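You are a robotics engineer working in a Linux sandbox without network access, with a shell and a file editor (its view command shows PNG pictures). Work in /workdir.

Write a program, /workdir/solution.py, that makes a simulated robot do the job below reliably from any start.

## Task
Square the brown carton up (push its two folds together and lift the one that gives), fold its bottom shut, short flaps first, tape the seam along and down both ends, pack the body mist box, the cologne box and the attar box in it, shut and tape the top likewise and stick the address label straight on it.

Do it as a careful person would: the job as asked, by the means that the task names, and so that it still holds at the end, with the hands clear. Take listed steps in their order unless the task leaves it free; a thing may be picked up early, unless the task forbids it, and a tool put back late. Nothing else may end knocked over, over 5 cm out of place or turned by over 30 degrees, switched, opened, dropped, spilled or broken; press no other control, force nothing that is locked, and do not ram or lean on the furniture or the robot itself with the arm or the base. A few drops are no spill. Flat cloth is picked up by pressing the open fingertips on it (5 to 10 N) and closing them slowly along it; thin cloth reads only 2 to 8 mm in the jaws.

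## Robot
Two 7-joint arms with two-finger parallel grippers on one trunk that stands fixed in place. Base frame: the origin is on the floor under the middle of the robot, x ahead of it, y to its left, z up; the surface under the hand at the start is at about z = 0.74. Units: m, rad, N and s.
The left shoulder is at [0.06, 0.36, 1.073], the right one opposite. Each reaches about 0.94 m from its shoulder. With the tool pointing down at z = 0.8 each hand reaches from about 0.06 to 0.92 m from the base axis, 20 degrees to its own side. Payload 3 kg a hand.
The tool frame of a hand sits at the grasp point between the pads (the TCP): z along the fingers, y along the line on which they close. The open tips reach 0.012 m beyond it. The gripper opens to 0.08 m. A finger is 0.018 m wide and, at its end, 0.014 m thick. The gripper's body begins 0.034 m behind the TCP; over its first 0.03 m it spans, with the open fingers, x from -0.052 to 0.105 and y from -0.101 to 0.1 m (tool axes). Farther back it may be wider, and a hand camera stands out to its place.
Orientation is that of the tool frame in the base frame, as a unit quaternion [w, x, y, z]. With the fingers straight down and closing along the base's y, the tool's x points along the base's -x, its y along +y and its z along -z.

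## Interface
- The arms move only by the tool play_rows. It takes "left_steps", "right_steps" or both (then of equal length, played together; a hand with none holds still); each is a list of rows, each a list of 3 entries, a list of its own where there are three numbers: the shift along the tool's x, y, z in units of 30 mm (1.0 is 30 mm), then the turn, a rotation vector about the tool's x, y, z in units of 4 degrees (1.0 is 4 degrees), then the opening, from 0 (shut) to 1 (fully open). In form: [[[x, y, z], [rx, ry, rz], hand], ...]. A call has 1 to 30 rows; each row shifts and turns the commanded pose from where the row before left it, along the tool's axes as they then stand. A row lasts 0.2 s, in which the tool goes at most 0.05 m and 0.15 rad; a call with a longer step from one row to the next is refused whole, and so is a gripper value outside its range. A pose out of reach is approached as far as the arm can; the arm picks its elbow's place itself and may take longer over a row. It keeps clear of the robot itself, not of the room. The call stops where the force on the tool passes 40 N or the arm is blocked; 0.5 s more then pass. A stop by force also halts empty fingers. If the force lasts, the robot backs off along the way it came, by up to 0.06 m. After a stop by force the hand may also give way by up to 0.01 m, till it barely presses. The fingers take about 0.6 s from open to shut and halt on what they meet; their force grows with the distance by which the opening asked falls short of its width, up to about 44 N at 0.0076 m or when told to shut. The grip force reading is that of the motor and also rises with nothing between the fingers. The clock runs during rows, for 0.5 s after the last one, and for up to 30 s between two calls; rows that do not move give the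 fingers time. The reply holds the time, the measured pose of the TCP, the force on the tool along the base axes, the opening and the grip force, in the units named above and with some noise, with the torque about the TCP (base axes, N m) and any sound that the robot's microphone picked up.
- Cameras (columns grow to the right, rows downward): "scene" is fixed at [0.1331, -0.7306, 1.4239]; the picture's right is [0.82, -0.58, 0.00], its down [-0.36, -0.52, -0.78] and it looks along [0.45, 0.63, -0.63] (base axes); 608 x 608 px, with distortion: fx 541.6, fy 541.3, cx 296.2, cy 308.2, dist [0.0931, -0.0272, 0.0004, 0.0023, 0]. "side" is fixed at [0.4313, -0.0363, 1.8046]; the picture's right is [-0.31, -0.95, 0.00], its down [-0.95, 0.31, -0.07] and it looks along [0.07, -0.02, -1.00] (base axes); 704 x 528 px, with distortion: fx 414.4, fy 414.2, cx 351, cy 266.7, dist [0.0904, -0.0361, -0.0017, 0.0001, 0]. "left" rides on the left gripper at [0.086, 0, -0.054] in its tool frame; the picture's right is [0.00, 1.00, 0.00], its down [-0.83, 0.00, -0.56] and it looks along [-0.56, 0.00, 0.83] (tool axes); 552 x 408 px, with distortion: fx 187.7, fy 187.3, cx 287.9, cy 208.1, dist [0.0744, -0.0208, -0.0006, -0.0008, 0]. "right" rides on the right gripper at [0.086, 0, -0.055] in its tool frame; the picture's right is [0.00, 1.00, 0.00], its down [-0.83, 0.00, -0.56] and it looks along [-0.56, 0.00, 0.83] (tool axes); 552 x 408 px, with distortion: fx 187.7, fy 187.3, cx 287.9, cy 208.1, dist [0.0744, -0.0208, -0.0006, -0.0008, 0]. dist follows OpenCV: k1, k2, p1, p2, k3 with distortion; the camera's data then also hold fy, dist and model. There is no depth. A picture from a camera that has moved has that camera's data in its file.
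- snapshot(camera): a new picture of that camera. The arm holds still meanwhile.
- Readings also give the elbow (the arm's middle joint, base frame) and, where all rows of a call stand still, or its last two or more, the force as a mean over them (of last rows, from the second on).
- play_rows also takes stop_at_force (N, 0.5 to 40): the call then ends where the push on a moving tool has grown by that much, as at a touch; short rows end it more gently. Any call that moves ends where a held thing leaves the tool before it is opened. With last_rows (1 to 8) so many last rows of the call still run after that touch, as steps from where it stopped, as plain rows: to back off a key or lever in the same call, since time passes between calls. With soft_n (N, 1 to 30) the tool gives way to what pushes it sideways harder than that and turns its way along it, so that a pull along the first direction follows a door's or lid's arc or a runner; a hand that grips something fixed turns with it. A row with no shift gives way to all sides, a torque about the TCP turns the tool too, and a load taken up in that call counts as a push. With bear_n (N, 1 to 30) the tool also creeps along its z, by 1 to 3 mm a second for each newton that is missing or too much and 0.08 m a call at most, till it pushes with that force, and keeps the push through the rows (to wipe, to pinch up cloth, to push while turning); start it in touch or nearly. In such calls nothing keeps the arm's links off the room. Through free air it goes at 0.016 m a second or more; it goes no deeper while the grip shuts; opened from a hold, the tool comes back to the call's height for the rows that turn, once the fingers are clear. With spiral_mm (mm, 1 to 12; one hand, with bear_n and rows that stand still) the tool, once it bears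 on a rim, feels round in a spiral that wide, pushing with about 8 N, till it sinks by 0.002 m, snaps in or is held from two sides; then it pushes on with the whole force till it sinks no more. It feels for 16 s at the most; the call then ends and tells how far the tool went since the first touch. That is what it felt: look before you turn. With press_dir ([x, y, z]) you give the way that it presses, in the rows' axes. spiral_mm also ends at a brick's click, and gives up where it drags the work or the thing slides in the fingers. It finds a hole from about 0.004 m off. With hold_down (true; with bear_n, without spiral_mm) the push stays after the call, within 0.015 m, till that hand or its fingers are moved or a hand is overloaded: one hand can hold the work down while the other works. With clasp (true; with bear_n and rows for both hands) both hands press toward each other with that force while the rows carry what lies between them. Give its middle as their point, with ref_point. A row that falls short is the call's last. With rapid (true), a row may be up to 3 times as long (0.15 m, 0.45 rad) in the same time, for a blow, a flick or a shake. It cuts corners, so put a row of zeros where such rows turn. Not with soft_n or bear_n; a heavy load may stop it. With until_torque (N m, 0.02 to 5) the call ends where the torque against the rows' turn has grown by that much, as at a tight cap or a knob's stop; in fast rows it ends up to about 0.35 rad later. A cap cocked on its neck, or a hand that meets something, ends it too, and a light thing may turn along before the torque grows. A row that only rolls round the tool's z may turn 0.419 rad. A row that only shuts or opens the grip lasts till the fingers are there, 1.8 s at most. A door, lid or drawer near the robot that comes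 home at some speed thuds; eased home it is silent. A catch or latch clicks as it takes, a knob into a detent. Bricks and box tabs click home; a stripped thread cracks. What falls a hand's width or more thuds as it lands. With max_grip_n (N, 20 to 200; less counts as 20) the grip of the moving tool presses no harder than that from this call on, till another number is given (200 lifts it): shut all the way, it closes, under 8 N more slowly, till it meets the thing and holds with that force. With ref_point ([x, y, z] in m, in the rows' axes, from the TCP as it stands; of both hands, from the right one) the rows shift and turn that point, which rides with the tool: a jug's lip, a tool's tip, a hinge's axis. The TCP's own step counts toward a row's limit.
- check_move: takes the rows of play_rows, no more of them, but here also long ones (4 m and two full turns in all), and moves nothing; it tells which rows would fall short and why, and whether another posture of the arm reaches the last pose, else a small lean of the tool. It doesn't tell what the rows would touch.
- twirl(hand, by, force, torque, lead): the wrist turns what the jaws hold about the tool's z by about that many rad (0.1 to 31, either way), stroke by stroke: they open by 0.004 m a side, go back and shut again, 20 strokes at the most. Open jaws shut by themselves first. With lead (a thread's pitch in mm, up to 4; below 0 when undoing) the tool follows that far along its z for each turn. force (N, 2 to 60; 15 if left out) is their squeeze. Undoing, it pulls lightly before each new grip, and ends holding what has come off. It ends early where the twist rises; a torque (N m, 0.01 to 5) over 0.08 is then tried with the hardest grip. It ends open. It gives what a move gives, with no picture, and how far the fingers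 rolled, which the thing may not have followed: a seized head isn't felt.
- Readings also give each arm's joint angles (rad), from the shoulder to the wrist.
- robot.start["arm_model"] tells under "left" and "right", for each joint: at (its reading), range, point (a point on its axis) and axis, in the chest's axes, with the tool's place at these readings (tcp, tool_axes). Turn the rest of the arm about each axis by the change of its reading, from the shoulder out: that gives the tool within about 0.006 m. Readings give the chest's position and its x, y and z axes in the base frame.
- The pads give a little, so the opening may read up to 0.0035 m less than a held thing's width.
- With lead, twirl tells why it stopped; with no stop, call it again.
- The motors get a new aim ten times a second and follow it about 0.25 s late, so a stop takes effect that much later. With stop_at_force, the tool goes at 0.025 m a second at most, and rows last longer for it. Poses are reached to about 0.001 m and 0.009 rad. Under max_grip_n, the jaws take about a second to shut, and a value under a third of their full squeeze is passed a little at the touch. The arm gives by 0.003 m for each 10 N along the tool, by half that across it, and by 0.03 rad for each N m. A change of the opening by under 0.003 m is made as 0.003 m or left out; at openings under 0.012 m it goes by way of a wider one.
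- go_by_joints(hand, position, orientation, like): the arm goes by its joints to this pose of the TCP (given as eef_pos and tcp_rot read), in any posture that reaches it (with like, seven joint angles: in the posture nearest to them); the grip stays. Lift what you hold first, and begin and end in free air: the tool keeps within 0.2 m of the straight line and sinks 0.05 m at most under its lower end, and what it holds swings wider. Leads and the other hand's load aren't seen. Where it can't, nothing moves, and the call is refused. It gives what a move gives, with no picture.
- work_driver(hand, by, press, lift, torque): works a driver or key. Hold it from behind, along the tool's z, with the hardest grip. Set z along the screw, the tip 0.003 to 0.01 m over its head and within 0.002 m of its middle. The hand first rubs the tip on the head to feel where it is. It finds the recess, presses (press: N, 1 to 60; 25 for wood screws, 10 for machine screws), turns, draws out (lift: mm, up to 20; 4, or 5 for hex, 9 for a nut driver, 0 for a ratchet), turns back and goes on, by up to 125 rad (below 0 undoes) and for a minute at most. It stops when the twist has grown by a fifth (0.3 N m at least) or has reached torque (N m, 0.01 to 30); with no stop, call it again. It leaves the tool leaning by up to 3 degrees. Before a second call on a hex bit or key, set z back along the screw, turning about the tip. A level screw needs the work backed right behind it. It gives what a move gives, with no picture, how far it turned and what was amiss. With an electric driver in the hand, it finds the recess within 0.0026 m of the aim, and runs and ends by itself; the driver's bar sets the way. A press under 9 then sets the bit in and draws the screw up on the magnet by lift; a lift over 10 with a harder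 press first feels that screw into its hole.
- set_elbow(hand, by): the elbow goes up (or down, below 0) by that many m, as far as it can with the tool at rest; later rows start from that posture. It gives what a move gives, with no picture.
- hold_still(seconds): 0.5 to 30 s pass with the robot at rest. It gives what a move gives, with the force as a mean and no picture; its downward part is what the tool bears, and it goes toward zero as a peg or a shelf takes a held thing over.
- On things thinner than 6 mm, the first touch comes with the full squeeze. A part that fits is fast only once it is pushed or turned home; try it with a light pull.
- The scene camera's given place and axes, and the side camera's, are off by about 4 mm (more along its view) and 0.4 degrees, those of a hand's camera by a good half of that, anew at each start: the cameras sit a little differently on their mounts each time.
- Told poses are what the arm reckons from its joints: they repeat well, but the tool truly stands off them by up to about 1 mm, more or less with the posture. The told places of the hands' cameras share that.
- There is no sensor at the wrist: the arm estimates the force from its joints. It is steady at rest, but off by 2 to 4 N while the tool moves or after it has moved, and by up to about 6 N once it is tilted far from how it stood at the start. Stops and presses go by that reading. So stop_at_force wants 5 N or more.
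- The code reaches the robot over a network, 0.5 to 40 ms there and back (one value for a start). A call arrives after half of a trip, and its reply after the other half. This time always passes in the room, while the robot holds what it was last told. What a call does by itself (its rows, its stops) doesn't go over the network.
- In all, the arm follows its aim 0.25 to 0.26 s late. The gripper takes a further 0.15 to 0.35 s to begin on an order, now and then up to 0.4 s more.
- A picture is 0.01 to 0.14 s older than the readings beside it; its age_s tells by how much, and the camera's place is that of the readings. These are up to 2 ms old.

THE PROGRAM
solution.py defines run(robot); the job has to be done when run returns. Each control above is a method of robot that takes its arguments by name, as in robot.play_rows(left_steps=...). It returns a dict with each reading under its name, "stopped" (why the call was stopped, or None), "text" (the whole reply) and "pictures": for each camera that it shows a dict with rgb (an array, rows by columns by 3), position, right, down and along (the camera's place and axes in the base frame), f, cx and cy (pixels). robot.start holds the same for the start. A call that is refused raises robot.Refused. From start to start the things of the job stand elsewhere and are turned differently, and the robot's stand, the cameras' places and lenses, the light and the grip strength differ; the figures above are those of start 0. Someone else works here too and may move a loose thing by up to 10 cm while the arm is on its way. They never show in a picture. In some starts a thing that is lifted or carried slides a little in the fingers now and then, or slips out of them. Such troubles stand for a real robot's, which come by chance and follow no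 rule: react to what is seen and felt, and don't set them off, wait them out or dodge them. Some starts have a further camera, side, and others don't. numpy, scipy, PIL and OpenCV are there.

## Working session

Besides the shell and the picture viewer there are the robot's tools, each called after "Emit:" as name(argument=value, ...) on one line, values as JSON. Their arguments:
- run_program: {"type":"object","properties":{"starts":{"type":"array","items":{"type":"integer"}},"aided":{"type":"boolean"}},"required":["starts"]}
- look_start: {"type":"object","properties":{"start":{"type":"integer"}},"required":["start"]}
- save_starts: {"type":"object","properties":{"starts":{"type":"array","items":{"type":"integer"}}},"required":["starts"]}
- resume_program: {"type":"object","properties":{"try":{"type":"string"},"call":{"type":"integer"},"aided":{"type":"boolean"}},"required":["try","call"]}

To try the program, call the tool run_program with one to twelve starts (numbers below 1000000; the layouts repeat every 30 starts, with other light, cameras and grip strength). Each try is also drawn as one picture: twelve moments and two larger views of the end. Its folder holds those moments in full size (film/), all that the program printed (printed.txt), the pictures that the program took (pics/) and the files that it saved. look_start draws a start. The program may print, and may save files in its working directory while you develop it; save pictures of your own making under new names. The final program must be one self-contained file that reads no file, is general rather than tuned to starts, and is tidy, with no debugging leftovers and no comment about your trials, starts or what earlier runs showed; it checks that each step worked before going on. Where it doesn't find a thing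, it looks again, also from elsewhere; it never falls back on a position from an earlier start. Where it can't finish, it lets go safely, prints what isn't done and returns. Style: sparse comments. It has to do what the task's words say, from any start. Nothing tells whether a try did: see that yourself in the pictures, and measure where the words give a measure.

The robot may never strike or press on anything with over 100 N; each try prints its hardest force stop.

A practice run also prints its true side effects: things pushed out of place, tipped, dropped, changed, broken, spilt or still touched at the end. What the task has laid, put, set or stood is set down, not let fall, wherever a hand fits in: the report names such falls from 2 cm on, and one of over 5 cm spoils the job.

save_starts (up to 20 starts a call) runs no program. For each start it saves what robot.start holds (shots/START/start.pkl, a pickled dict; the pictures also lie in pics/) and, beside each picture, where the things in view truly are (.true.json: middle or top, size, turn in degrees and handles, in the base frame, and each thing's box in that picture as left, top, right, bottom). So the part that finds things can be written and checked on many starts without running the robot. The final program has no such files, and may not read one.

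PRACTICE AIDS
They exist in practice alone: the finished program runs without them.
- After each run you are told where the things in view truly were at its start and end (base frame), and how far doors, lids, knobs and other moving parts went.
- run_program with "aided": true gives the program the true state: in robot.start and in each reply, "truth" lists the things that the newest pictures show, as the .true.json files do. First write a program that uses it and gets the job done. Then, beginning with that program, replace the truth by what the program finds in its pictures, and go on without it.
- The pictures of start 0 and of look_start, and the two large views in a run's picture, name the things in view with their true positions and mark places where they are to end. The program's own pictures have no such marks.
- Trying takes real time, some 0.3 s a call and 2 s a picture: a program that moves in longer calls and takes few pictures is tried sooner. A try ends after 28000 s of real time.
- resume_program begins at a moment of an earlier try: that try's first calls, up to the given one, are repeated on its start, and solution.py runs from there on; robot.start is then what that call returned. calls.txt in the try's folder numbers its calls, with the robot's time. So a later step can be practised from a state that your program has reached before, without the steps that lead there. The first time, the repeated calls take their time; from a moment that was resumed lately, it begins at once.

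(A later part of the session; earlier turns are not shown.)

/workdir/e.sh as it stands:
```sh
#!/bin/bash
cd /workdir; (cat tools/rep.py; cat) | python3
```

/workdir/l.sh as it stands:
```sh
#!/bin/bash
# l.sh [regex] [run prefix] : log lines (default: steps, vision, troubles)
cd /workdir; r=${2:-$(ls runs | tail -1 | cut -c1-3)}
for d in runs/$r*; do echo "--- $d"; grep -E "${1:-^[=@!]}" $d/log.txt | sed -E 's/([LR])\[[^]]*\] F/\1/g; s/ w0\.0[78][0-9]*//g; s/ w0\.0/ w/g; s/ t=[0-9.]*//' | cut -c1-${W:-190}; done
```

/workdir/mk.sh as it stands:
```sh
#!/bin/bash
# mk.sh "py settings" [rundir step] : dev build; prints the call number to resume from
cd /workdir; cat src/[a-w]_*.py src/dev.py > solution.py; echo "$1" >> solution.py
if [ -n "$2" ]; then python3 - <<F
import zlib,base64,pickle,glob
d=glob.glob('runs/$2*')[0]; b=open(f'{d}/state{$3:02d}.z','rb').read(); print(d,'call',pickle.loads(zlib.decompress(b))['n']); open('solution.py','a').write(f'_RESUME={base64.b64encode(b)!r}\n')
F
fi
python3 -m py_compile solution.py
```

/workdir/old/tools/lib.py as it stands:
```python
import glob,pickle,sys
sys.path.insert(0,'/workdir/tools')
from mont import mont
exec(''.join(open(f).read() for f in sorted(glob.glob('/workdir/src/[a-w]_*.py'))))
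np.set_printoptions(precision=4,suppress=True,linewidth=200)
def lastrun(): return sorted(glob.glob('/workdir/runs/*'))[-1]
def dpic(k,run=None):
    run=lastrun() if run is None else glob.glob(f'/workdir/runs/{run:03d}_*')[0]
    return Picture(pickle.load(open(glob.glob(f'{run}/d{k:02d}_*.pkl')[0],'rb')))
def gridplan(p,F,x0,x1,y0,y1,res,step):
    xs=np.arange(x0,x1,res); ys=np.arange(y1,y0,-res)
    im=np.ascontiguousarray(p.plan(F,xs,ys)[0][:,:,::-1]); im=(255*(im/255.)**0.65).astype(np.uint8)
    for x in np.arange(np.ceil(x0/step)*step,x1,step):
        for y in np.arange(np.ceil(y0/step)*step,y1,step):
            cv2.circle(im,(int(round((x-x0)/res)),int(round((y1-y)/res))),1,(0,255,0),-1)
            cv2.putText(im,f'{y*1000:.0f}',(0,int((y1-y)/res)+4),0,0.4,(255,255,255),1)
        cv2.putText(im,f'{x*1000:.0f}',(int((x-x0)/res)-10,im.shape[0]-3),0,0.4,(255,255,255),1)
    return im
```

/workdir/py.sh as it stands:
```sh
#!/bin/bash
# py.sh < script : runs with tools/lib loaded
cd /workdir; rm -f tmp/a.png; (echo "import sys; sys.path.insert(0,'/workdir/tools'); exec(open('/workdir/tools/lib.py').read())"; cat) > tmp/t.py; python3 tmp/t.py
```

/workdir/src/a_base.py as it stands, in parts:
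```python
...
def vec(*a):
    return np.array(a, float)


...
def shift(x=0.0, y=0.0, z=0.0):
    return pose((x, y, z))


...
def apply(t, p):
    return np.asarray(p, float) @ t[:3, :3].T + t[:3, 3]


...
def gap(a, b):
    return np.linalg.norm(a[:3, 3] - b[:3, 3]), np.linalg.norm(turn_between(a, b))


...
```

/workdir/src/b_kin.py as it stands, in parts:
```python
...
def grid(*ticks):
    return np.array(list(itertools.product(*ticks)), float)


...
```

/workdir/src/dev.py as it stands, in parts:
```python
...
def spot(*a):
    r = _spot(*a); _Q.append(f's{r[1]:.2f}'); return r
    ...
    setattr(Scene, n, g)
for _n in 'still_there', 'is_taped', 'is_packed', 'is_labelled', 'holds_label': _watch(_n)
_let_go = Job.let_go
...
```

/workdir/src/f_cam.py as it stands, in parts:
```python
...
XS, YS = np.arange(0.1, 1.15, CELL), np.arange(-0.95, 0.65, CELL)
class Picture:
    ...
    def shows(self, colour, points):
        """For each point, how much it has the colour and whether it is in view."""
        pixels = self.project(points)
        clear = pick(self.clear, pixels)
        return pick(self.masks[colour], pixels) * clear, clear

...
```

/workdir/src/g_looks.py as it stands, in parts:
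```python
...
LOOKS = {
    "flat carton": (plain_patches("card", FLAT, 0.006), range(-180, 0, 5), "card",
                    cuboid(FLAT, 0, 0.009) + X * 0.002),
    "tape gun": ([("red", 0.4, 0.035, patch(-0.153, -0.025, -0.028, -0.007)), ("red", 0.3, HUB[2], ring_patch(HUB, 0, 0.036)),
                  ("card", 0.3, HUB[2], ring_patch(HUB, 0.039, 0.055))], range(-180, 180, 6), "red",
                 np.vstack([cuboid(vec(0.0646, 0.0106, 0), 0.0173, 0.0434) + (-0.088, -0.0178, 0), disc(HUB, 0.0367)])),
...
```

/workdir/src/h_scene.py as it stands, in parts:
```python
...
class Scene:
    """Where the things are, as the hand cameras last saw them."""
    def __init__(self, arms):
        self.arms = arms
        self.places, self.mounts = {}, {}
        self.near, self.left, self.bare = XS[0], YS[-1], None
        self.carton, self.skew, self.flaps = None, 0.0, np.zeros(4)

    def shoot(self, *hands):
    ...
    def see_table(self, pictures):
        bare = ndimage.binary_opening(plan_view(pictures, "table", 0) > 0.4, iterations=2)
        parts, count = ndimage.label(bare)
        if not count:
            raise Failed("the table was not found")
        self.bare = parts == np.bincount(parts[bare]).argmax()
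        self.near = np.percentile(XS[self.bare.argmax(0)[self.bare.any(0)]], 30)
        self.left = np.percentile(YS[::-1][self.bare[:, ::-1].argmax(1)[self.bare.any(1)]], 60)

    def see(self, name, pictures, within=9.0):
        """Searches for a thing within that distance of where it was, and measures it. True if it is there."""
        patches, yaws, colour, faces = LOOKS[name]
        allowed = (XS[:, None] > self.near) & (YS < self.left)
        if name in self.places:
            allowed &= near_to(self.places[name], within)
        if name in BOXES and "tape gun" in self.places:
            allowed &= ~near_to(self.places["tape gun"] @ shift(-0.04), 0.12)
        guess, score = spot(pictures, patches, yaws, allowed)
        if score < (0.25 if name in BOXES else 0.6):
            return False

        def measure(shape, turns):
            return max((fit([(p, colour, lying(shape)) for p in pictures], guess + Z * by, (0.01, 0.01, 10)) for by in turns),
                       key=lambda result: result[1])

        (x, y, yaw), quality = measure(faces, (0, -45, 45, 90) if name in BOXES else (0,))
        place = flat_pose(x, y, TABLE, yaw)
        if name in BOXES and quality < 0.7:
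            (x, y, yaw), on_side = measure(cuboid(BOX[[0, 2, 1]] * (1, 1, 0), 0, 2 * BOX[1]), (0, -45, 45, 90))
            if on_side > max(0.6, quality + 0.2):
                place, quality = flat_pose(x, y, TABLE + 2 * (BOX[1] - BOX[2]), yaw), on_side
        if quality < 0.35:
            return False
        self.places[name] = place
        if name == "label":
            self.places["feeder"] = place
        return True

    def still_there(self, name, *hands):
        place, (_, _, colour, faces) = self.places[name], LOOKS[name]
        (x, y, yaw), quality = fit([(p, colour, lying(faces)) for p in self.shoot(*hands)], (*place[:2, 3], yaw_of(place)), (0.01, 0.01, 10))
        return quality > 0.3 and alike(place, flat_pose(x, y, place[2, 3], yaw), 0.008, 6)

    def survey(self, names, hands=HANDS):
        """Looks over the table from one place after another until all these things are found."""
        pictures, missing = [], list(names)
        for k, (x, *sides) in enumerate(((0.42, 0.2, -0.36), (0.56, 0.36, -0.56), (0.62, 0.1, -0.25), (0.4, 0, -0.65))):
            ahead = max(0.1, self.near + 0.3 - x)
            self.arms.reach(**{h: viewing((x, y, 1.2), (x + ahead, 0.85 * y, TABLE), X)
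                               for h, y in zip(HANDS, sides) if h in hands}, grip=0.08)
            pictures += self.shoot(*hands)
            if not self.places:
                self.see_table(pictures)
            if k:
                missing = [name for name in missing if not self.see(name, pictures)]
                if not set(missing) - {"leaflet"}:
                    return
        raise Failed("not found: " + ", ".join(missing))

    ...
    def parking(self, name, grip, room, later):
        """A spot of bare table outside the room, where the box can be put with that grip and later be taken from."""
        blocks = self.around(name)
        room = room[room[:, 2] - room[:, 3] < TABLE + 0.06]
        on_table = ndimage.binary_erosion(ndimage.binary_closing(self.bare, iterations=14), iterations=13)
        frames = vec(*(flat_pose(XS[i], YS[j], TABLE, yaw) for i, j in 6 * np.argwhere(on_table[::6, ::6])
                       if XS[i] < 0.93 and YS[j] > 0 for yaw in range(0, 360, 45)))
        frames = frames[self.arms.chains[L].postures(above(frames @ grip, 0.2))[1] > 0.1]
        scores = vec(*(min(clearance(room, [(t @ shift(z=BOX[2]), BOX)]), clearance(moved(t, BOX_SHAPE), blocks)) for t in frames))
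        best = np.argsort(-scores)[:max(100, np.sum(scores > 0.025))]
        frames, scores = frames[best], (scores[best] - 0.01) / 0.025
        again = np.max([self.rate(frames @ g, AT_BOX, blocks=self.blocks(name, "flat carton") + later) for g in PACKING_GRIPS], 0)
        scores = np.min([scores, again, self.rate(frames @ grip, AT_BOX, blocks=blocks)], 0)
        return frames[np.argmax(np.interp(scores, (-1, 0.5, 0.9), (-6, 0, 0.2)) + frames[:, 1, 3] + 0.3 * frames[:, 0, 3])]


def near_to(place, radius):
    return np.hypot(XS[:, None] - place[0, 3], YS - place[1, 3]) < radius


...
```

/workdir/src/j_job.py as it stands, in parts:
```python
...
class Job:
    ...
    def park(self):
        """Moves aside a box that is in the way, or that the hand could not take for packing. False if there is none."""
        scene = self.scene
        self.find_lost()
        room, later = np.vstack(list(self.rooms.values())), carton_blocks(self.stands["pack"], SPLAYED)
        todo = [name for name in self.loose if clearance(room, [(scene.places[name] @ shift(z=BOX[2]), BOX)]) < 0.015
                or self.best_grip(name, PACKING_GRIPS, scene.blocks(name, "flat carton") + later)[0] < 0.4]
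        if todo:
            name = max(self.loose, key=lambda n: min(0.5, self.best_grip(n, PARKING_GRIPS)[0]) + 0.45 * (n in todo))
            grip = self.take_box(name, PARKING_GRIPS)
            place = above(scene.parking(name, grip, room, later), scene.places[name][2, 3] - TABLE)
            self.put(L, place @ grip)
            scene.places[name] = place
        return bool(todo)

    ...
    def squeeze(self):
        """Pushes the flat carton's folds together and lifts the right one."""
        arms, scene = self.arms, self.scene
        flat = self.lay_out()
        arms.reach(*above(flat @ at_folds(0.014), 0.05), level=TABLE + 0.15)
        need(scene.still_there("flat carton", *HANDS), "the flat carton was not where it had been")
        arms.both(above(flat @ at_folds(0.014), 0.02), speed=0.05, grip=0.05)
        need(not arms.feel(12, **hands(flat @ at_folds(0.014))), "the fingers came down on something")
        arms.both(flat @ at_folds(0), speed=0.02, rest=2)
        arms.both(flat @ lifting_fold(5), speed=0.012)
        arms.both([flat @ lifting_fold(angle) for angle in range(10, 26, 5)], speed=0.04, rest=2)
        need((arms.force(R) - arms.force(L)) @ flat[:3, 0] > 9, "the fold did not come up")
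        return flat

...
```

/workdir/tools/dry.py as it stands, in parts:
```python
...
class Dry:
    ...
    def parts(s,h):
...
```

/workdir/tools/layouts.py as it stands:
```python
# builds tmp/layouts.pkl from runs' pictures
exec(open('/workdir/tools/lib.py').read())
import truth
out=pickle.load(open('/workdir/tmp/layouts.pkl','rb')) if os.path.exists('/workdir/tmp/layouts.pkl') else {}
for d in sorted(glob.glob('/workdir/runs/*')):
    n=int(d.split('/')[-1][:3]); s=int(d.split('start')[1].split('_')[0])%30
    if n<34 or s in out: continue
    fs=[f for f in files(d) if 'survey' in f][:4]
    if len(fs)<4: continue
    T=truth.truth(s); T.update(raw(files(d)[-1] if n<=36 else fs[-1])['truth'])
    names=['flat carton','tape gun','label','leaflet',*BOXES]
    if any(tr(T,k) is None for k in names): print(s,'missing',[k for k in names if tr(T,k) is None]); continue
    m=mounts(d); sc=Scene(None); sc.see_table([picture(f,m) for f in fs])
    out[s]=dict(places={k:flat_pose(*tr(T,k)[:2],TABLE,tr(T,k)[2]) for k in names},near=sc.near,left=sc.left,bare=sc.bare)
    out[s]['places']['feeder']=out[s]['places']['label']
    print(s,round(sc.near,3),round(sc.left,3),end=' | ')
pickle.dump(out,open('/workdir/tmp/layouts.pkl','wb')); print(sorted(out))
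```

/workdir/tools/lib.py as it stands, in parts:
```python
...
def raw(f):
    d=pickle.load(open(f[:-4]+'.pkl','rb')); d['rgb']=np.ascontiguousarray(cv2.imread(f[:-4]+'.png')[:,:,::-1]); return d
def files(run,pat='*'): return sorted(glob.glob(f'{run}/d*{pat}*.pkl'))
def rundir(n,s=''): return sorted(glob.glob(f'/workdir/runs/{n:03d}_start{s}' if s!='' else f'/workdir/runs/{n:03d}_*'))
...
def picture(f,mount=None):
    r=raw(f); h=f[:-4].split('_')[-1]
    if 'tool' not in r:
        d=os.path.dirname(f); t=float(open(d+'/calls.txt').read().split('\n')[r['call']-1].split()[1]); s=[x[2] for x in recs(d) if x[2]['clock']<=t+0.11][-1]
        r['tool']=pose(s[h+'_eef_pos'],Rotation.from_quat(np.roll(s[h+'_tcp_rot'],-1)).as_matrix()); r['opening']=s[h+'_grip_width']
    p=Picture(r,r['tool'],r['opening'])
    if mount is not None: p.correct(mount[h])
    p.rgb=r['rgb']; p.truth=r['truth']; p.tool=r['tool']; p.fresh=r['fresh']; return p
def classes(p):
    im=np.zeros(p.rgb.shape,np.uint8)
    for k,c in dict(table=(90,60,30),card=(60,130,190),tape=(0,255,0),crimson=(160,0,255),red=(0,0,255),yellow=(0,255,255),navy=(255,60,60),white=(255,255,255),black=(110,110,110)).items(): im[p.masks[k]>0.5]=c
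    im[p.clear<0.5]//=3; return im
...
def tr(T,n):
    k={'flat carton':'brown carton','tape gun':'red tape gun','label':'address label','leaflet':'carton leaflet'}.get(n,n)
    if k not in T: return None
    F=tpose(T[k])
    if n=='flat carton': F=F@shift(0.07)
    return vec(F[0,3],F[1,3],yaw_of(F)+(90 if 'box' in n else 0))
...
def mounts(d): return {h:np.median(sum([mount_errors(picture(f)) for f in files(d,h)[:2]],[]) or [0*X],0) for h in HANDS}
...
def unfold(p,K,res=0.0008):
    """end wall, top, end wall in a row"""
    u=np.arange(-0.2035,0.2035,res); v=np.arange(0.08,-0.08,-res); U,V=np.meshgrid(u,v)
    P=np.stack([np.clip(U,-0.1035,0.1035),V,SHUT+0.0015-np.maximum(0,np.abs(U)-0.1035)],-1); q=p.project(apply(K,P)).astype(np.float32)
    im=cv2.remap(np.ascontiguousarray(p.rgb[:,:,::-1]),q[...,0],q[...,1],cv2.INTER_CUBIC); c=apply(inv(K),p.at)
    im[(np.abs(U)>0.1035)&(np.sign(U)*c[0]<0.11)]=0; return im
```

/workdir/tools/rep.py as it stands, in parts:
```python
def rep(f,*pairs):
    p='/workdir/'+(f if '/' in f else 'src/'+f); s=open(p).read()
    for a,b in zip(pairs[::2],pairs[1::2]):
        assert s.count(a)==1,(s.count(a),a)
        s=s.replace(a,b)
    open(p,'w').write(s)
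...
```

```bash
cd /workdir && ./py.sh <<'E'
for d in rundir(44):
    m=mounts(d)
    fs=[f for f in files(d,'still_there') if 'right' in f][:1]
    k=int(os.path.basename(fs[0])[1:4]); fs=glob.glob(f'{d}/d{k-1:03d}*.pkl')+fs
    ps=[picture(f,m) for f in fs]; b=raw(fs[0])['belief'][3]['flat carton']
    out=[]
    for off in (0,0),(0.015,0),(-0.015,0),(0,0.015),(0.025,0),(-0.025,0),(0,0.025),(0,-0.05),(0.05,0),(-0.05,0):
        r=[]
        for p,out_ in zip(ps,(-1,1)):
            pts=grid(out_*np.linspace(0.10,0.15,3),np.linspace(-0.108,0.108,5),[0.01])
            has,clear=p.shows('card',apply(b@shift(*off),pts)); r.append(has.sum()/clear.sum())
        out.append(min(r))
    print(d[-2:],np.round(out,2))
E
```

```text
14 [1.   1.   1.   0.8  0.72 0.97 0.8  0.77 0.39 0.64]
20 [1.   1.   1.   0.8  0.69 0.95 0.76 0.77 0.36 0.62]
21 [1.   1.   1.   0.8  0.76 0.91 0.8  0.77 0.43 0.59]
22 [1.   1.   1.   0.8  0.7  0.94 0.77 0.77 0.37 0.61]
23 [1.   1.   1.   0.82 0.69 0.91 0.76 0.77 0.35 0.59]
24 [0.95 0.97 0.92 0.8  0.8  0.81 0.77 0.77 0.47 0.51]
28 [1.   1.   1.   0.8  0.77 0.99 0.77 0.77 0.43 0.65]
t7 [1.   1.   1.   0.8  0.75 1.   0.8  0.77 0.41 0.66]
```

```bash
cd /workdir && ./e.sh <<'E'
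rep('h_scene.py','''    def survey(self''','''    def between_hands(self, flat):
        """Whether each hand, low over its fold, sees card where the flat carton's end should be."""
        ends = [apply(flat, grid(end * vec(0.1, 0.125, 0.15), np.linspace(-0.108, 0.108, 5), [0.01])) for end in (-1, 1)]
        sights = [picture.shows("card", points) for picture, points in zip(self.shoot(*HANDS), ends)]
        return all(has.sum() > 0.85 * clear.sum() for has, clear in sights)

    def survey(self''',
'''        self.near, self.left, self.bare = XS[0], YS[-1], None
''','''        self.near, self.left, self.top = XS[0], YS[-1], None
''',
'''        self.bare = parts == np.bincount(parts[bare]).argmax()
        self.near = np.percentile(XS[self.bare.argmax(0)[self.bare.any(0)]], 30)
        self.left = np.percentile(YS[::-1][self.bare[:, ::-1].argmax(1)[self.bare.any(1)]], 60)
''','''        bare = parts == np.bincount(parts[bare]).argmax()
        self.near = np.percentile(XS[bare.argmax(0)[bare.any(0)]], 30)
        self.left = np.percentile(YS[::-1][bare[:, ::-1].argmax(1)[bare.any(1)]], 60)
        self.top = cv2.fillConvexPoly(np.uint8(bare), cv2.convexHull(cv2.findNonZero(np.uint8(bare))), 1) > 0
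''',
'''        allowed = (XS[:, None] > self.near) & (YS < self.left)
''','''        allowed = (XS[:, None] > self.near) & (YS < self.left) & (self.top | (name in ("label", "leaflet")))
''',
'''ndimage.binary_erosion(ndimage.binary_closing(self.bare, iterations=14), iterations=13)''','''ndimage.binary_erosion(self.top & (XS[:, None] > self.near) & (YS < self.left), iterations=13)''')
rep('j_job.py','scene.still_there("flat carton", *HANDS)','scene.between_hands(flat)',
'''            name = max(self.loose, key=lambda n:''','''            near = [n for n in self.loose if any(gap(scene.places[n], scene.places[k])[0] < 0.17 for k in todo)]
            name = max(near, key=lambda n:''')
rep('h_scene.py','''    def still_there(self, name, *hands):''','''    def still_there(self, name, hand):''','for p in self.shoot(*hands)], (*place[:2, 3]','for p in self.shoot(hand)], (*place[:2, 3]')
rep('dev.py',"for _n in 'still_there',","for _n in 'still_there', 'between_hands',")
E
grep -n "bare" src/*.py tools/*.py | grep -v h_scene; cat tools/evals.py; cat tools/stubs.py | head -60
```

```text
tools/layouts.py:14:    out[s]=dict(places={k:flat_pose(*tr(T,k)[:2],TABLE,tr(T,k)[2]) for k in names},near=sc.near,left=sc.left,bare=sc.bare)
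tools/plan.py:6:    im=np.zeros((len(XS),len(YS),3),np.uint8); im[sc.bare]=(90,70,50); S=3; im=cv2.resize(im,None,fx=S,fy=S,interpolation=0)
tools/stubs.py:3:def _table(self,p): self.near,self.left,self.bare=LAYOUT['near'],LAYOUT['left'],LAYOUT['bare']
# full survey evaluation: evals.py runs...
import sys; sys.path.insert(0,'/workdir/tools'); exec(open('/workdir/tools/lib.py').read())
_f,_s=fit,spot; Q=[]
def fit(*a): r=_f(*a); Q.append(r[1]); return r
def spot(*a): r=_s(*a); Q.append(r[1]); return r
def one(d):
    m=mounts(d); ps=[picture(f,m) for f in sorted(files(d,'left')[:2]+files(d,'right')[:2])]; sc=Scene(None); sc.see_table(ps[:2]); sc.see_table(ps); out={}
    for n in ["tape gun", "label", "leaflet", "flat carton", *BOXES]:
        Q.clear(); ok=sc.see(n,ps); t=tr(ps[-1].truth,n); P=sc.places.get(n)
        out[n]=(ok,Q[0],max(Q[1:]+[0]),np.abs(err(vec(P[0,3],P[1,3],yaw_of(P)),t,n)).max() if ok and t is not None else 0)
    return d,out
import multiprocessing as mp
res=mp.Pool(2).map(one,[d for n in sys.argv[1:] for d in rundir(int(n))],1)
for d,o in res:
    for n,v in o.items():
        if not v[0] or v[3]>5 and n!='leaflet': print(d[-11:],n,np.round(v,2))
for n in res[0][1]:
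    a=np.array([o[n] for d,o in res]); print(n,'score',np.sort(a[:,1])[[0,1,len(a)//2]].round(2),'q',np.sort(a[:,2])[[0,1,len(a)//2]].round(2),'maxerr',a[:,3].max().round(1))
def need(c,t): pass
def _shoot(self,*hands): self.arms.robot.pics+=len(hands); return [None]*len(hands)
def _table(self,p): self.near,self.left,self.bare=LAYOUT['near'],LAYOUT['left'],LAYOUT['bare']
def _see(self,name,pictures,within=9):
    if name not in self.places: self.places[name]=LAYOUT['places'][name]
    if name=='label': self.places['feeder']=self.places[name]
    return True
Scene.shoot,Scene.see_table,Scene.see=_shoot,_table,_see
Scene.see_carton=lambda self,p: True
def _press(self,starts,towards,force,give,reach=0.012,first=0.0):
    d=first+force*give; self.move(**starts,speed=0.05); self.move(**{h:pose(towards[h]*d)@starts[h] for h in starts},speed=0.015,rest=4); return {h:d for h in starts}
Arms.press=_press
Job.check_load=lambda *a: None
def _hold(self,start,force): self.arms.move(above(start,-0.003),speed=0.02,rest=12)
Job.hold=_hold
def _roll(self,points,twist=0):
    for p in points[:3 if points is CUTTING else 99]: self.arms.move(right=self.hand(p,0),speed=0.05,spin=0.25,rest=2)
    return ''
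Roller.roll=_roll; Roller.learn=lambda *a: None
Scene.still_there=lambda self,n,*h: True
_share=share; share=lambda *a: np.ones(3)
def _taped(self,_f=Scene.is_taped):
    try: _f(self)
    except AttributeError: return True
Scene.is_taped=_taped
def _labelled(self): self.measure_carton(); return False
Scene.is_labelled=_labelled; Scene.holds_label=lambda self: True
def _grip(self,hands,opening,force=200,_g=Arms.grip):
    w=sys._getframe(1).f_locals.get('widths'); _g(self,hands,w[1]-0.005 if w else opening,force)
Arms.grip=_grip
Job.attempt=lambda self,step: step()
```

```bash
cd /workdir && sed -i 's/bare=sc.bare/bare=getattr(sc,"top",None) if getattr(sc,"top",None) is not None else sc.bare/' tools/layouts.py && sed -i 's/sc.bare/sc.top/' tools/plan.py && python3 - <<'E'
s=open('tools/stubs.py').read()
s=s.replace("self.near,self.left,self.bare=LAYOUT['near'],LAYOUT['left'],LAYOUT['bare']","b=np.uint8(LAYOUT['bare']); self.near,self.left,self.top=LAYOUT['near'],LAYOUT['left'],cv2.fillConvexPoly(b,cv2.convexHull(cv2.findNonZero(b)),1)>0")
s+="\nScene.between_hands=lambda self,f: True\n"
open('tools/stubs.py','w').write(s)
E
OMP_NUM_THREADS=1 python3 tools/evals.py 34 35 36 43 44 && ./mk.sh "_FAILS=2; _PEEK=range(12)"
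```

```text
034_start26 label [0.   0.49 0.   0.  ]
034_start26 leaflet [0.   0.75 0.   0.  ]
/035_start1 tape gun [1.   0.93 0.93 6.48]
/035_start1 attar box [1.   0.54 0.58 5.28]
/035_start5 body mist box [0.   0.65 0.42 0.  ]
043_start14 attar box [1.   0.7  0.89 5.03]
043_start25 attar box [1.   0.59 0.71 5.31]
tape gun score [0.77 0.77 0.91] q [0.78 0.79 0.93] maxerr 6.5
label score [0.49 0.63 0.91] q [0.   0.64 0.96] maxerr 4.1
leaflet score [0.75 0.77 0.87] q [0.   0.46 0.84] maxerr 14.7
flat carton score [0.81 0.84 0.88] q [0.67 0.68 0.84] maxerr 4.5
body mist box score [0.46 0.48 0.56] q [0.42 0.54 0.79] maxerr 3.7
cologne box score [0.43 0.49 0.54] q [0.66 0.69 0.94] maxerr 4.2
attar box score [0.54 0.54 0.64] q [0.58 0.62 0.8 ] maxerr 5.3
```

Emit:
run_program(starts=[23,7], aided=true)

```text
start 23: the program ran to its end; ended at 955 s after 543 calls; force stops 0; side effects: cologne box was let fall 2 cm into its place; picture: runs/045_start23/film.png
truly, at the start (base frame, m): body mist box middle [0.336, 0.109, 0.758], turned 32.0 degrees; brown carton inside top [0.38, -0.195, 0.813], turned -60.0 degrees; cologne box middle [0.5, 0.031, 0.758], turned -38.0 degrees; attar box middle [0.44, 0.257, 0.758], turned -176.0 degrees; address label middle [0.634, 0.026, 0.815], turned -61.0 degrees; brown carton back top flap middle [0.563, -0.251, 0.751], turned to 0.0 degrees (shut 90.0, open 0.0); brown carton front top flap middle [0.494, -0.13, 0.742], turned to 0.0 degrees (shut 90.0, open 0.0); brown carton back wall middle [0.488, -0.294, 0.751], turned to 178.0 degrees (shut 90.0, open 0.0); brown carton left top flap middle [0.475, -0.106, 0.748], turned to 0.0 degrees (shut 90.0, open 0.0); brown carton right wall middle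 [0.504, -0.321, 0.744], turned to 2.0 degrees (shut 90.0, open 0.0); label feeder middle [0.672, 0.046, 0.777], turned -61.0 degrees; brown carton left wall middle [0.404, -0.147, 0.748], turned to 2.0 degrees (shut 90.0, open 0.0); brown carton back bottom flap middle [0.414, -0.337, 0.751], turned to 0.0 degrees (shut 90.0, open 0.0); brown carton right bottom flap middle [0.432, -0.361, 0.744], turned to -0.0 degrees (shut 90.0, open 0.0); brown carton front bottom flap middle [0.344, -0.216, 0.742], turned to 0.0 degrees (shut 90.0, open 0.0); brown carton left bottom flap middle [0.332, -0.188, 0.748], turned to 0.0 degrees (shut 90.0, open 0.0)
truly, at the end (base frame, m): brown carton middle [0.466, 0.034, 0.792], turned -160.0 degrees; body mist box middle [0.387, 0.091, 0.765], turned 19.0 degrees; brown carton inside top [0.441, 0.101, 0.748], turned -160.0 degrees; cologne box middle [0.494, 0.124, 0.765], turned -154.0 degrees; attar box middle [0.438, 0.109, 0.761], turned 20.0 degrees; address label middle [0.456, 0.072, 0.845], turned -69.0 degrees; brown carton back top flap middle [0.429, 0.135, 0.843], turned to 90.3 degrees (shut 90.0, open 0.0); brown carton left top flap middle [0.503, 0.125, 0.839], turned to 90.0 degrees (shut 90.0, open 0.0); brown carton back wall middle [0.416, 0.169, 0.792], turned to 89.9 degrees (shut 90.0, open 0.0); brown carton left wall middle [0.537, 0.137, 0.792], turned to 90.1 degrees (shut 90.0, open 0.0); brown carton front top flap middle [0.454, 0.067, 0.843], turned to 90.3 degrees (shut 90.0, open 0.0); brown carton right top flap middle [0.379, 0.078, 0.839], turned to 90.0 degrees (shut 90.0, open 0.0); red tape gun middle [0.45, -0.575, 0.769], turned -4.0 degrees; brown carton left bottom flap middle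 [0.503, 0.125, 0.745], turned to 89.7 degrees (shut 90.0, open 0.0); brown carton back bottom flap middle [0.429, 0.135, 0.742], turned to 90.0 degrees (shut 90.0, open 0.0); brown carton right wall middle [0.346, 0.066, 0.792], turned to 90.1 degrees (shut 90.0, open 0.0)
truly, parts that move: brown carton back top flap turns from 90 (shut) to 0 (open) degrees: 0 at the start, -79.9 to 90.4 on the way, 90.3 at the end; brown carton front top flap turns from 90 (shut) to 0 (open) degrees: 0 at the start, -78 to 90.3 on the way, 90.3 at the end; brown carton back wall turns from 90 (shut) to 0 (open) degrees: 178 at the start, 45 to 178 on the way, 89.9 at the end; brown carton left top flap turns from 90 (shut) to 0 (open) degrees: 0 at the start, -97.4 to 138.1 on the way, 90 at the end; brown carton right wall turns from 90 (shut) to 0 (open) degrees: 2 at the start, 2 to 135 on the way, 90.1 at the end; brown carton left wall turns from 90 (shut) to 0 (open) degrees: 2 at the start, 2 to 135 on the way, 90.1 at the end; brown carton back bottom flap turns from 90 (shut) to 0 (open) degrees: 0 at the start, -1.4 to 90.3 on the way, 90 at the end; brown carton right bottom flap turns from 90 (shut) to 0 (open) degrees: -0 at the start, -0 to 158.2 on the way, 89.8 at the end

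start 7: the program ran to its end; ended at 271 s after 135 calls; force stops 0; side effects: none; picture: runs/045_start7/film.png
truly, at the start (base frame, m): brown carton middle [0.372, -0.231, 0.742], turned -66.0 degrees; body mist box middle [0.273, -0.051, 0.758], turned -86.0 degrees; brown carton inside top [0.331, -0.25, 0.813], turned -66.0 degrees; cologne box middle [0.4, 0.021, 0.758], turned -27.0 degrees; attar box middle [0.437, 0.181, 0.758], turned -83.0 degrees; address label middle [0.6, -0.041, 0.815], turned -88.0 degrees; label feeder middle [0.643, -0.039, 0.777], turned -88.0 degrees; brown carton back top flap middle [0.507, -0.324, 0.751], turned to 0.0 degrees (shut 90.0, open 0.0); brown carton back wall middle [0.429, -0.359, 0.751], turned to 178.0 degrees (shut 90.0, open 0.0); brown carton right bottom flap middle [0.366, -0.42, 0.744], turned to -0.0 degrees (shut 90.0, open 0.0); brown carton back bottom flap middle [0.35, -0.394, 0.751], turned to 0.0 degrees (shut 90.0, open 0.0); brown carton left top flap middle [0.435, -0.17, 0.748], turned to 0.0 degrees (shut 90.0, open 0.0); red tape gun middle [0.546, -0.638, 0.769], turned 15.0 degrees; brown carton front top flap middle [0.45, -0.196, 0.742], turned to 0.0 degrees (shut 90.0, open 0.0); brown carton left wall middle [0.359, -0.204, 0.748], turned to 2.0 degrees (shut 90.0, open 0.0); brown carton front bottom flap middle [0.293, -0.267, 0.742], turned to 0.0 degrees (shut 90.0, open 0.0)
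truly, at the end (base frame, m): brown carton middle [0.307, -0.245, 0.861], turned -120.0 degrees; body mist box middle [0.82, 0.31, 0.758], turned 0.0 degrees; brown carton inside top [0.369, -0.281, 0.906], turned -120.0 degrees; cologne box middle [0.7, 0.307, 0.758], turned -180.0 degrees; attar box middle [0.789, 0.189, 0.758], turned 90.0 degrees; address label middle [0.6, -0.041, 0.815], turned -88.0 degrees; brown carton back bottom flap middle [0.418, -0.309, 0.944], turned to 25.8 degrees (shut 90.0, open 0.0); brown carton front bottom flap middle [0.307, -0.245, 0.948], turned to -0.2 degrees (shut 90.0, open 0.0); brown carton right bottom flap middle [0.336, -0.338, 0.91], turned to 87.2 degrees (shut 90.0, open 0.0); brown carton left bottom flap middle [0.403, -0.224, 0.912], turned to 84.0 degrees (shut 90.0, open 0.0); brown carton back wall middle [0.431, -0.317, 0.861], turned to 90.1 degrees (shut 90.0, open 0.0); brown carton right wall middle [0.318, -0.369, 0.861], turned to 89.9 degrees (shut 90.0, open 0.0); brown carton left wall middle [0.42, -0.193, 0.861], turned to 89.9 degrees (shut 90.0, open 0.0); brown carton back top flap middle [0.431, -0.317, 0.775], turned to 1.1 degrees (shut 90.0, open 0.0); brown carton front top flap middle [0.308, -0.246, 0.775], turned to 1.7 degrees (shut 90.0, open 0.0); brown carton right top flap middle [0.318, -0.369, 0.779], turned to -0.0 degrees (shut 90.0, open 0.0)
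truly, parts that move: brown carton back top flap turns from 90 (shut) to 0 (open) degrees: 0 at the start, 0 to 1.4 on the way, 1.1 at the end; brown carton back wall turns from 90 (shut) to 0 (open) degrees: 178 at the start, 45 to 178 on the way, 90.1 at the end; brown carton right bottom flap turns from 90 (shut) to 0 (open) degrees: -0 at the start, -0 to 156.6 on the way, 87.2 at the end; brown carton back bottom flap turns from 90 (shut) to 0 (open) degrees: 0 at the start, -1.4 to 50.8 on the way, 25.8 at the end; brown carton left top flap turns from 90 (shut) to 0 (open) degrees: 0 at the start, 0 to 0.4 on the way, 0.4 at the end; brown carton front top flap turns from 90 (shut) to 0 (open) degrees: 0 at the start, 0 to 3.7 on the way, 1.7 at the end; brown carton left wall turns from 90 (shut) to 0 (open) degrees: 2 at the start, 2 to 135 on the way, 89.9 at the end; brown carton front bottom flap turns from 90 (shut) to 0 (open) degrees: 0 at the start, -1.3 to 0 on the way, -0.2 at the end
Stopped at 3 shutting and taping the bottom a pose was out of reach
```

```bash
cd /workdir && W=170 ./l.sh '^[=!]|@is|@betw|@holds|@still_there.*gun' 045; ./py.sh <<'E'
d=rundir(35,5)[0]; m=mounts(d)
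ps=[picture(f,m) for f in sorted(files(d,'left')[:2]+files(d,'right')[:2])]
sc=Scene(None); sc.see_table(ps); sc.see('tape gun',ps)
allowed = (XS[:, None] > sc.near) & (YS < sc.left) & sc.top & ~near_to(sc.places["tape gun"] @ shift(-0.04), 0.12)
print(spot(ps,*LOOKS['body mist box'][:2],allowed), tr(ps[-1].truth,'body mist box'), sc.near, sc.left)
ims=[np.hstack([p.rgb[:,:,::-1],classes(p)]) for p in ps]
cv2.imwrite('tmp/a.png',cv2.resize(np.vstack([np.hstack(ims[:2]),np.hstack(ims[2:])]),None,fx=.6,fy=.6,interpolation=cv2.INTER_AREA))
E
```

```text
--- runs/045_start23
== 0 finding the things call 0 real 0
== 1 squaring the carton up call 8 real 39 b(0.476,-0.050,-152) e(0.457,-0.020,-112) t(0.443,0.100,-160) p(0.477,0.100,-144) t(0.435,0.070,-84)
@between_hands 19 [[-0.1627  0.9867  0.      0.4457]
== 2 folding the short bottom flaps call 111 real 237
== 3 shutting and taping the bottom call 125 real 260
@still_there 33 tape gun right 0.96 True
!#226 put.tape R[-1,0,0] w221 stopped in row 5 (right hand): the force on the tool changed by as much as was asked; the commanded pose now lies on the row's line, as far 
@is_taped 35 True
== 4 turning the carton over call 237 real 539
== 5 opening the top call 258 real 590
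== 6 packing the body mist box call 289 real 663
@is_packed 49 body mist box True
== 7 packing the cologne box call 308 real 700
@is_packed 53 cologne box True
== 8 packing the attar box call 329 real 739
@is_packed 57 attar box True
== 9 folding the short top flaps call 350 real 776
== 10 shutting and taping the top call 373 real 831
@still_there 73 tape gun right 0.96 True
@is_taped 75 True
== 11 sticking the label on call 488 real 1183
@is_labelled 78 0.82 0.81 False
@holds_label 80 True
@holds_label 81 True
@is_labelled 83 0.89 0.88 True
== done real 1290
--- runs/045_start7
== 0 finding the things call 0 real 0
== 1 squaring the carton up call 8 real 37 b(0.381,-0.290,-120) e(0.457,-0.050,-112) t(0.381,-0.290,-120) p(0.477,0.070,-144) t(0.435,0.070,-84)
@between_hands 17 [[ 0.1647  0.9864  0.      0.407 ]
== 2 folding the short bottom flaps call 99 real 224
== 3 shutting and taping the bottom call 113 real 248
!#131 fold_long.shut L[-2,-2,-1] left hand out of reach, approached as far as the arm can: row 6 (row 6: the arm would meet the other arm; short by 0.013 m and 0.0 rad) |
!FAILED a pose was out of reach shut fold_long
!#135 let_go L[-1,0,-2] R[-2,0,0] left hand out of reach, approached as far as the arm can: row 2 (row 2: the arm would meet the other arm; short by 0.004 m and 0.0 rad) 
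!STOP 3 Failed('a pose was out of reach')
(array([0.325, 0.32 , 9.   ]), np.float64(0.6499842032790184)) [  0.335   0.321 190.   ] 0.22500000000000012 0.5350000000000013
```

View /workdir/runs/045_start23/film.png

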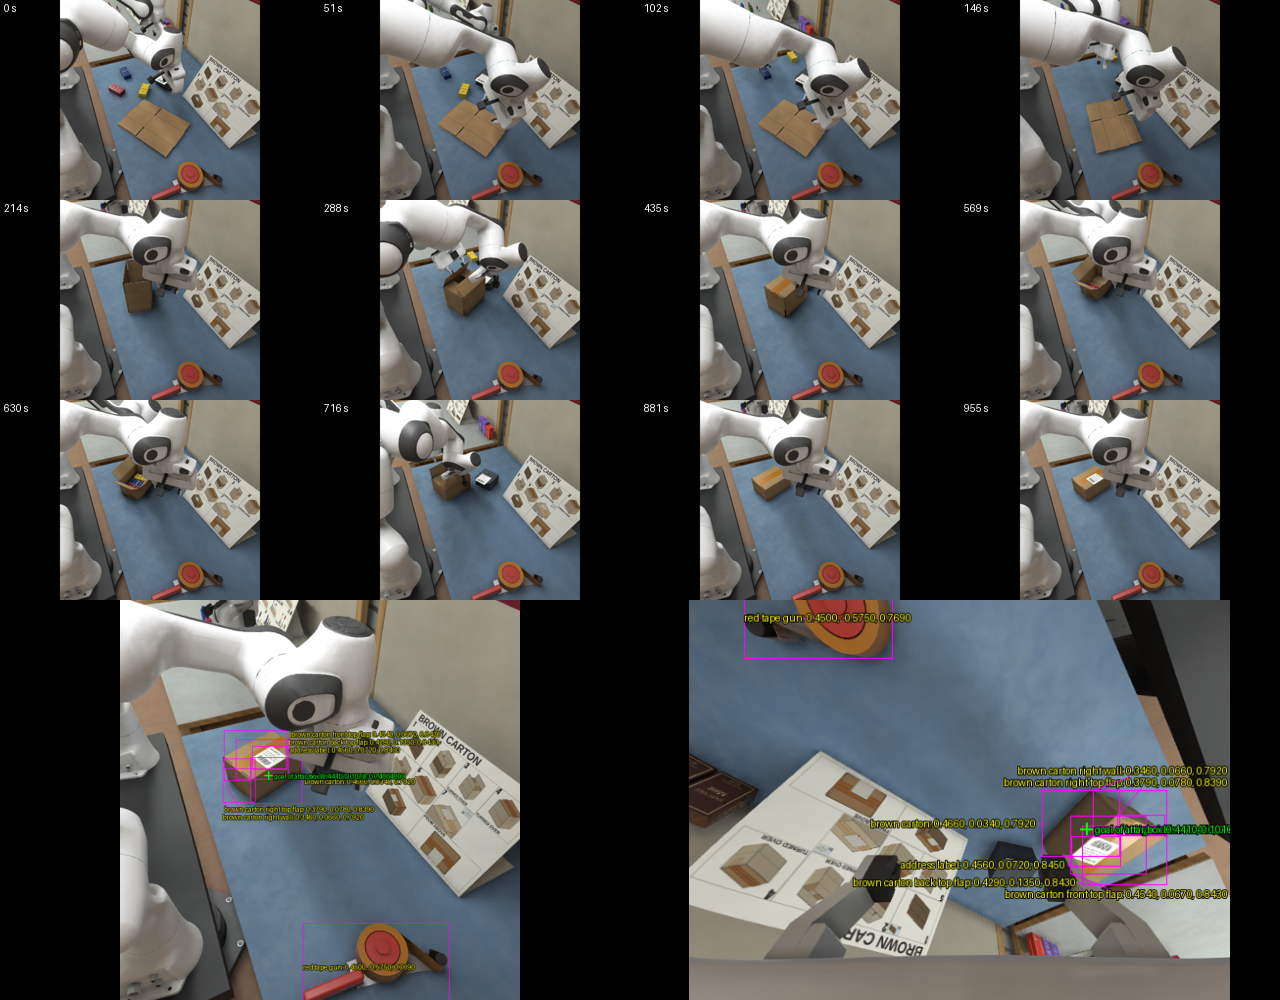

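```bash
cd /workdir && cp -r src bak/src_045; cat src/i_keys.py; grep -E "snap|rip" runs/045_start23/log.txt | sed -E 's/([LR])\[[^]]*\] F/\1/g' | cut -c1-120; W=260 ./l.sh '#1(2[5-9]|3[0-5]) ' 045_start7; ./py.sh <<'E'
d=rundir(45,23)[0]; m=mounts(d)
rows=[]
for ks in (34,35),(74,75),(82,83):
    ims=[]
    for k in ks:
        f=glob.glob(f'{d}/d{k:03d}*.pkl')[0]; p=picture(f,m); K=raw(f)['belief'][0]
        ims.append(unfold(p,K))
    rows.append(np.hstack(ims))
cv2.imwrite('tmp/a.png',np.vstack(rows))
E
```

```text
# ---------------------------------------------------------------- what each stage asks of the arms
# A key holds, for one hand or both, a pose in the carton's frame and the shape of the hand with its load.

def pair_keys(opening, *pairs):
    return [{hand: (t, hand_shape(opening)) for hand, t in zip(HANDS, pair)} for pair in pairs]


def room_for(frame, keys):
    return np.vstack([moved(frame @ t, shape) for key in keys for t, shape in key.values()])


# The line between two opposite upright edges, about which the carton is turned over: before and after.
DIAGONAL = shift(z=-0.051) @ turn(Z, 31.75)
TURNED_DIAGONAL = shift(z=-0.041) @ turn(Z, -31.75) @ turn(X, 180)
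WITH_GUN = np.vstack([hand_shape(0.02), moved(inv(GUN_GRIP), GUN_SHAPE)])
WITH_BOX = np.vstack([hand_shape(0.05), balls(grid(np.linspace(-0.06, 0.06, 5), [0], [0.012]), 0.035)])
FLAT_SHAPE = hoops(rectangle(FLAT, 0.005), rectangle(FLAT * 0.6, 0.005))
RISING_SHAPE = hoops(*(rectangle(FLAT, z) for z in (0.005, 0.04, FEEDER)))
OVERBENT_SHAPE = hoops(*(apply(turn(Z, 38), vec((-0.075, 0, z), (0.073, -0.145, z), (0.075, 0, z), (-0.073, 0.145, z)))
                         for z in (-0.15, -0.093, FLAP)))
SPLAYED_SHAPE = np.vstack([carton_shape(UPRIGHT), hoops(*(rectangle(OUTER + out * FLAP, 0) for out in (X, Y)))])
DRAGGING = pair_keys(0.07, dragging(0.005), dragging(0.1))
SQUEEZING = pair_keys(0.05, at_folds(0.014), above(at_folds(0.014), 0.1), lifting_fold(25))
ERECTING = pair_keys(0.05, FOLD_LINE @ between_folds(OVERBEND), FOLD_LINE @ between_folds(60, gap_width=0.02))
CARRYING = pair_keys(0.06, pinching(0))
FOLDING = pair_keys(0.08, pushing(-0.02, 0.045), pushing(0.024, -0.024))
SHUTTING = pair_keys(0.08, (ON_SHORT_FLAPS, on_edge(Y, -10)), (ON_SHORT_FLAPS, on_edge(Y, 56)),
                     (on_edge(-Y, -15), on_edge(Y, 56)), (on_edge(-Y, 28), on_edge(Y, 88))) + [
    {L: (left, hand_shape(0.08)), R: (rolling(*point), WITH_GUN)}
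    for left, point in ((ON_SEAM, (*UP_FIRST_END[0], -0.02)), (ON_SEAM, UP_FIRST_END[0]), (ON_SEAM, ONTO_SEAM[-1]),
                        (BESIDE_SEAM, DOWN_SECOND_END[-1]), (BESIDE_SEAM, (*CUTTING[2], -0.03)))]
LIFTING = pair_keys(0.036, *(DIAGONAL @ clasping(width, 76) for width in (0, 0.025)))
LOWERING = pair_keys(0.036, *(TURNED_DIAGONAL @ clasping(width, 104) for width in (0, 0.025)))
PACKING = pair_keys(0.04, *(splaying(axis, angle) for axis in (X, Y) for angle in (16, -90)), pushing(-0.08, 0.02, 20),
                    pushing(0.024, -0.02, 20), raising(-65), raising(15)) + [{L: (t, hand_shape(0.06))} for t in BOX_PLACES] + CARRYING
LABELLING = pair_keys(0.03, (ON_LABEL, labelling(0)), (ON_LABEL, labelling(0, 0.04)))
AT_BOX = [{L: (shift(z=-back), hand_shape(0.07))} for back in (0, 0.06, 0.12, 0.25)]
# For each stage: the height of the rim, the yaws to choose from, the keys, and the carton's shape.
STAGES = {"erect": (UPENDED, range(-144, -111, 8), ERECTING + FOLDING + CARRYING, OVERBENT_SHAPE),
          "bottom": (UPENDED, range(-200, -111, 8), SHUTTING + LIFTING + CARRYING, carton_shape(UPENDED)),
          "turned": (UPRIGHT, range(-84, -51, 8), LOWERING + CARRYING, carton_shape(UPRIGHT)),
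          "pack": (UPRIGHT, range(-152, -95, 8), PACKING, SPLAYED_SHAPE),
          "top": (UPRIGHT, range(-200, -111, 8), SHUTTING + LABELLING + CARRYING, carton_shape(UPRIGHT))}
SPLAYED = -50, -50, -40, -40
PACKING_GRIPS = vec(*(turn(Z, yaw) @ box_grip() for yaw in (0, 180)))
PARKING_GRIPS = vec(*(turn(Z, yaw) @ box_grip(offset, roll, pitch)
                      for pitch, offset, roll, yaw in grid((0, -25, 25), (0, 0.03, -0.03), (0, 15, -15), (0, 180))))
#187 roll.tape t=351.4 R[3,1,-4] w0.0221 heard: rip | gun=[682,39,978]y-154t90
#189 roll.tape t=353.8 R[4,-1,-5] w0.0221 heard: rip | gun=[681,40,994]y-153t90
#191 roll.tape t=356.4 R[5,-3,-7] w0.0224 heard: rip | gun=[680,39,1011]y-153t90
#193 roll.tape t=360.5 R[1,-3,1] w0.0221 heard: rip | fb=90 gun=[647,22,1045]y-154t90
#195 roll.tape t=363.3 R[2,-2,7] w0.0221 heard: rip | gun=[625,13,1051]y-154t90
#196 roll.tape t=365.0 R[2,-3,7] w0.0221 heard: rip | gun=[600,0,1056]y-154t90
#205 roll.tape t=379.4 R[3,-2,7] w0.0221 heard: rip | gun=[543,-28,1068]y29t90
#206 roll.tape t=382.1 R[0,0,9] w0.0221 heard: rip | gun=[488,-55,1075]y27t90
#207 roll.tape t=384.8 R[0,-2,8] w0.0221 heard: rip | gun=[430,-85,1075]y27t90
#208 roll.tape t=387.5 R[1,-1,5] w0.0221 heard: rip | gun=[376,-112,1069]y26t90
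#209 roll.tape t=389.8 R[2,-2,4] w0.0221 heard: rip | gun=[331,-134,1057]y26t90
#211 roll.tape t=393.6 R[-1,-4,-3] w0.0221 heard: rip | gun=[305,-147,1028]y26t90
#215 roll.tape t=398.5 R[-2,-4,-4] w0.0221 heard: rip | gun=[308,-145,1006]y26t90
#218 roll.tape t=402.2 R[-3,-4,-4] w0.0224 heard: rip | gun=[309,-145,984]y26t90
#220 roll.tape t=405.0 R[-4,-4,-5] w0.0224 heard: snap | gun=[328,-136,994]y26t90
#432 touch.tape t=789.1 R[3,-2,-3] w0.0221 heard: rip 
#436 roll.tape t=793.8 R[5,-2,-6] w0.0221 heard: snap, rip | gun=[649,177,908]y-160t90
#438 roll.tape t=796.2 R[4,-1,-4] w0.0224 heard: rip | gun=[647,177,924]y-160t90
#439 roll.tape t=797.7 R[5,-1,-7] w0.0224 heard: rip | gun=[647,176,940]y-160t90
#441 roll.tape t=801.9 R[2,-2,3] w0.0221 heard: rip | gun=[612,165,976]y-161t90
#442 roll.tape t=803.6 R[2,-1,5] w0.0221 heard: rip | gun=[589,157,982]y-161t90
#443 roll.tape t=805.3 R[2,-2,6] w0.0221 heard: rip | gun=[563,148,987]y-161t90
#451 roll.tape t=817.4 R[2,-4,11] w0.0221 heard: rip | gun=[503,127,999]y21t90
#452 roll.tape t=820.1 R[2,-2,8] w0.0221 heard: rip, rip | gun=[446,106,1006]y20t90
#453 roll.tape t=823.0 R[3,-2,8] w0.0221 heard: rip | gun=[385,84,1006]y19t90
#454 roll.tape t=825.7 R[2,-3,2] w0.0218 heard: rip | gun=[328,64,1000]y19t90
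#456 roll.tape t=829.1 R[0,-3,3] w0.0218 heard: rip | gun=[280,47,988]y19t90
#458 roll.tape t=833.7 R[-4,-4,-5] w0.0221 heard: rip | gun=[253,38,960]y19t90
#461 roll.tape t=837.4 R[-2,-3,-3] w0.0221 heard: rip | gun=[255,38,937]y19t90
#464 roll.tape t=841.1 R[-3,-5,-4] w0.0221 heard: rip, snap, rip | gun=[257,39,915]y19t90
#469 roll.tape t=847.5 R[-7,-6,-4] w0.0221 heard: snap | gun=[283,49,928]y19t90
--- runs/045_start7
#127 fold_long.shut L[-2,-1,-2] R[-3,-1,0] 
#128 fold_long.shut L[-1,0,2] R[-2,0,2] | lb=97 rb=97
#129 fold_long.shut R[-2,0,0] 
#130 fold_long.shut R[4,-5,18] | bb=45 lb=100 rb=102 carton=[310,-249,861]y-120t90 ft=4
!#131 fold_long.shut L[-2,-2,-1] left hand out of reach, approached as far as the arm can: row 6 (row 6: the arm would meet the other arm; short by 0.013 m and 0.0 rad) | bb=51 lb=88 rb=87
#133 let_go L[-2,-1,-1] R[-1,-2,7] 
#134 let_go L[-1,-2,-1] R[-2,-1,2] | bb=33
!#135 let_go L[-1,0,-2] R[-2,0,0] left hand out of reach, approached as far as the arm can: row 2 (row 2: the arm would meet the other arm; short by 0.004 m and 0.0 rad) | bb=26 lb=84 carton=[307,-245,861]y-120t90 rw=90
```

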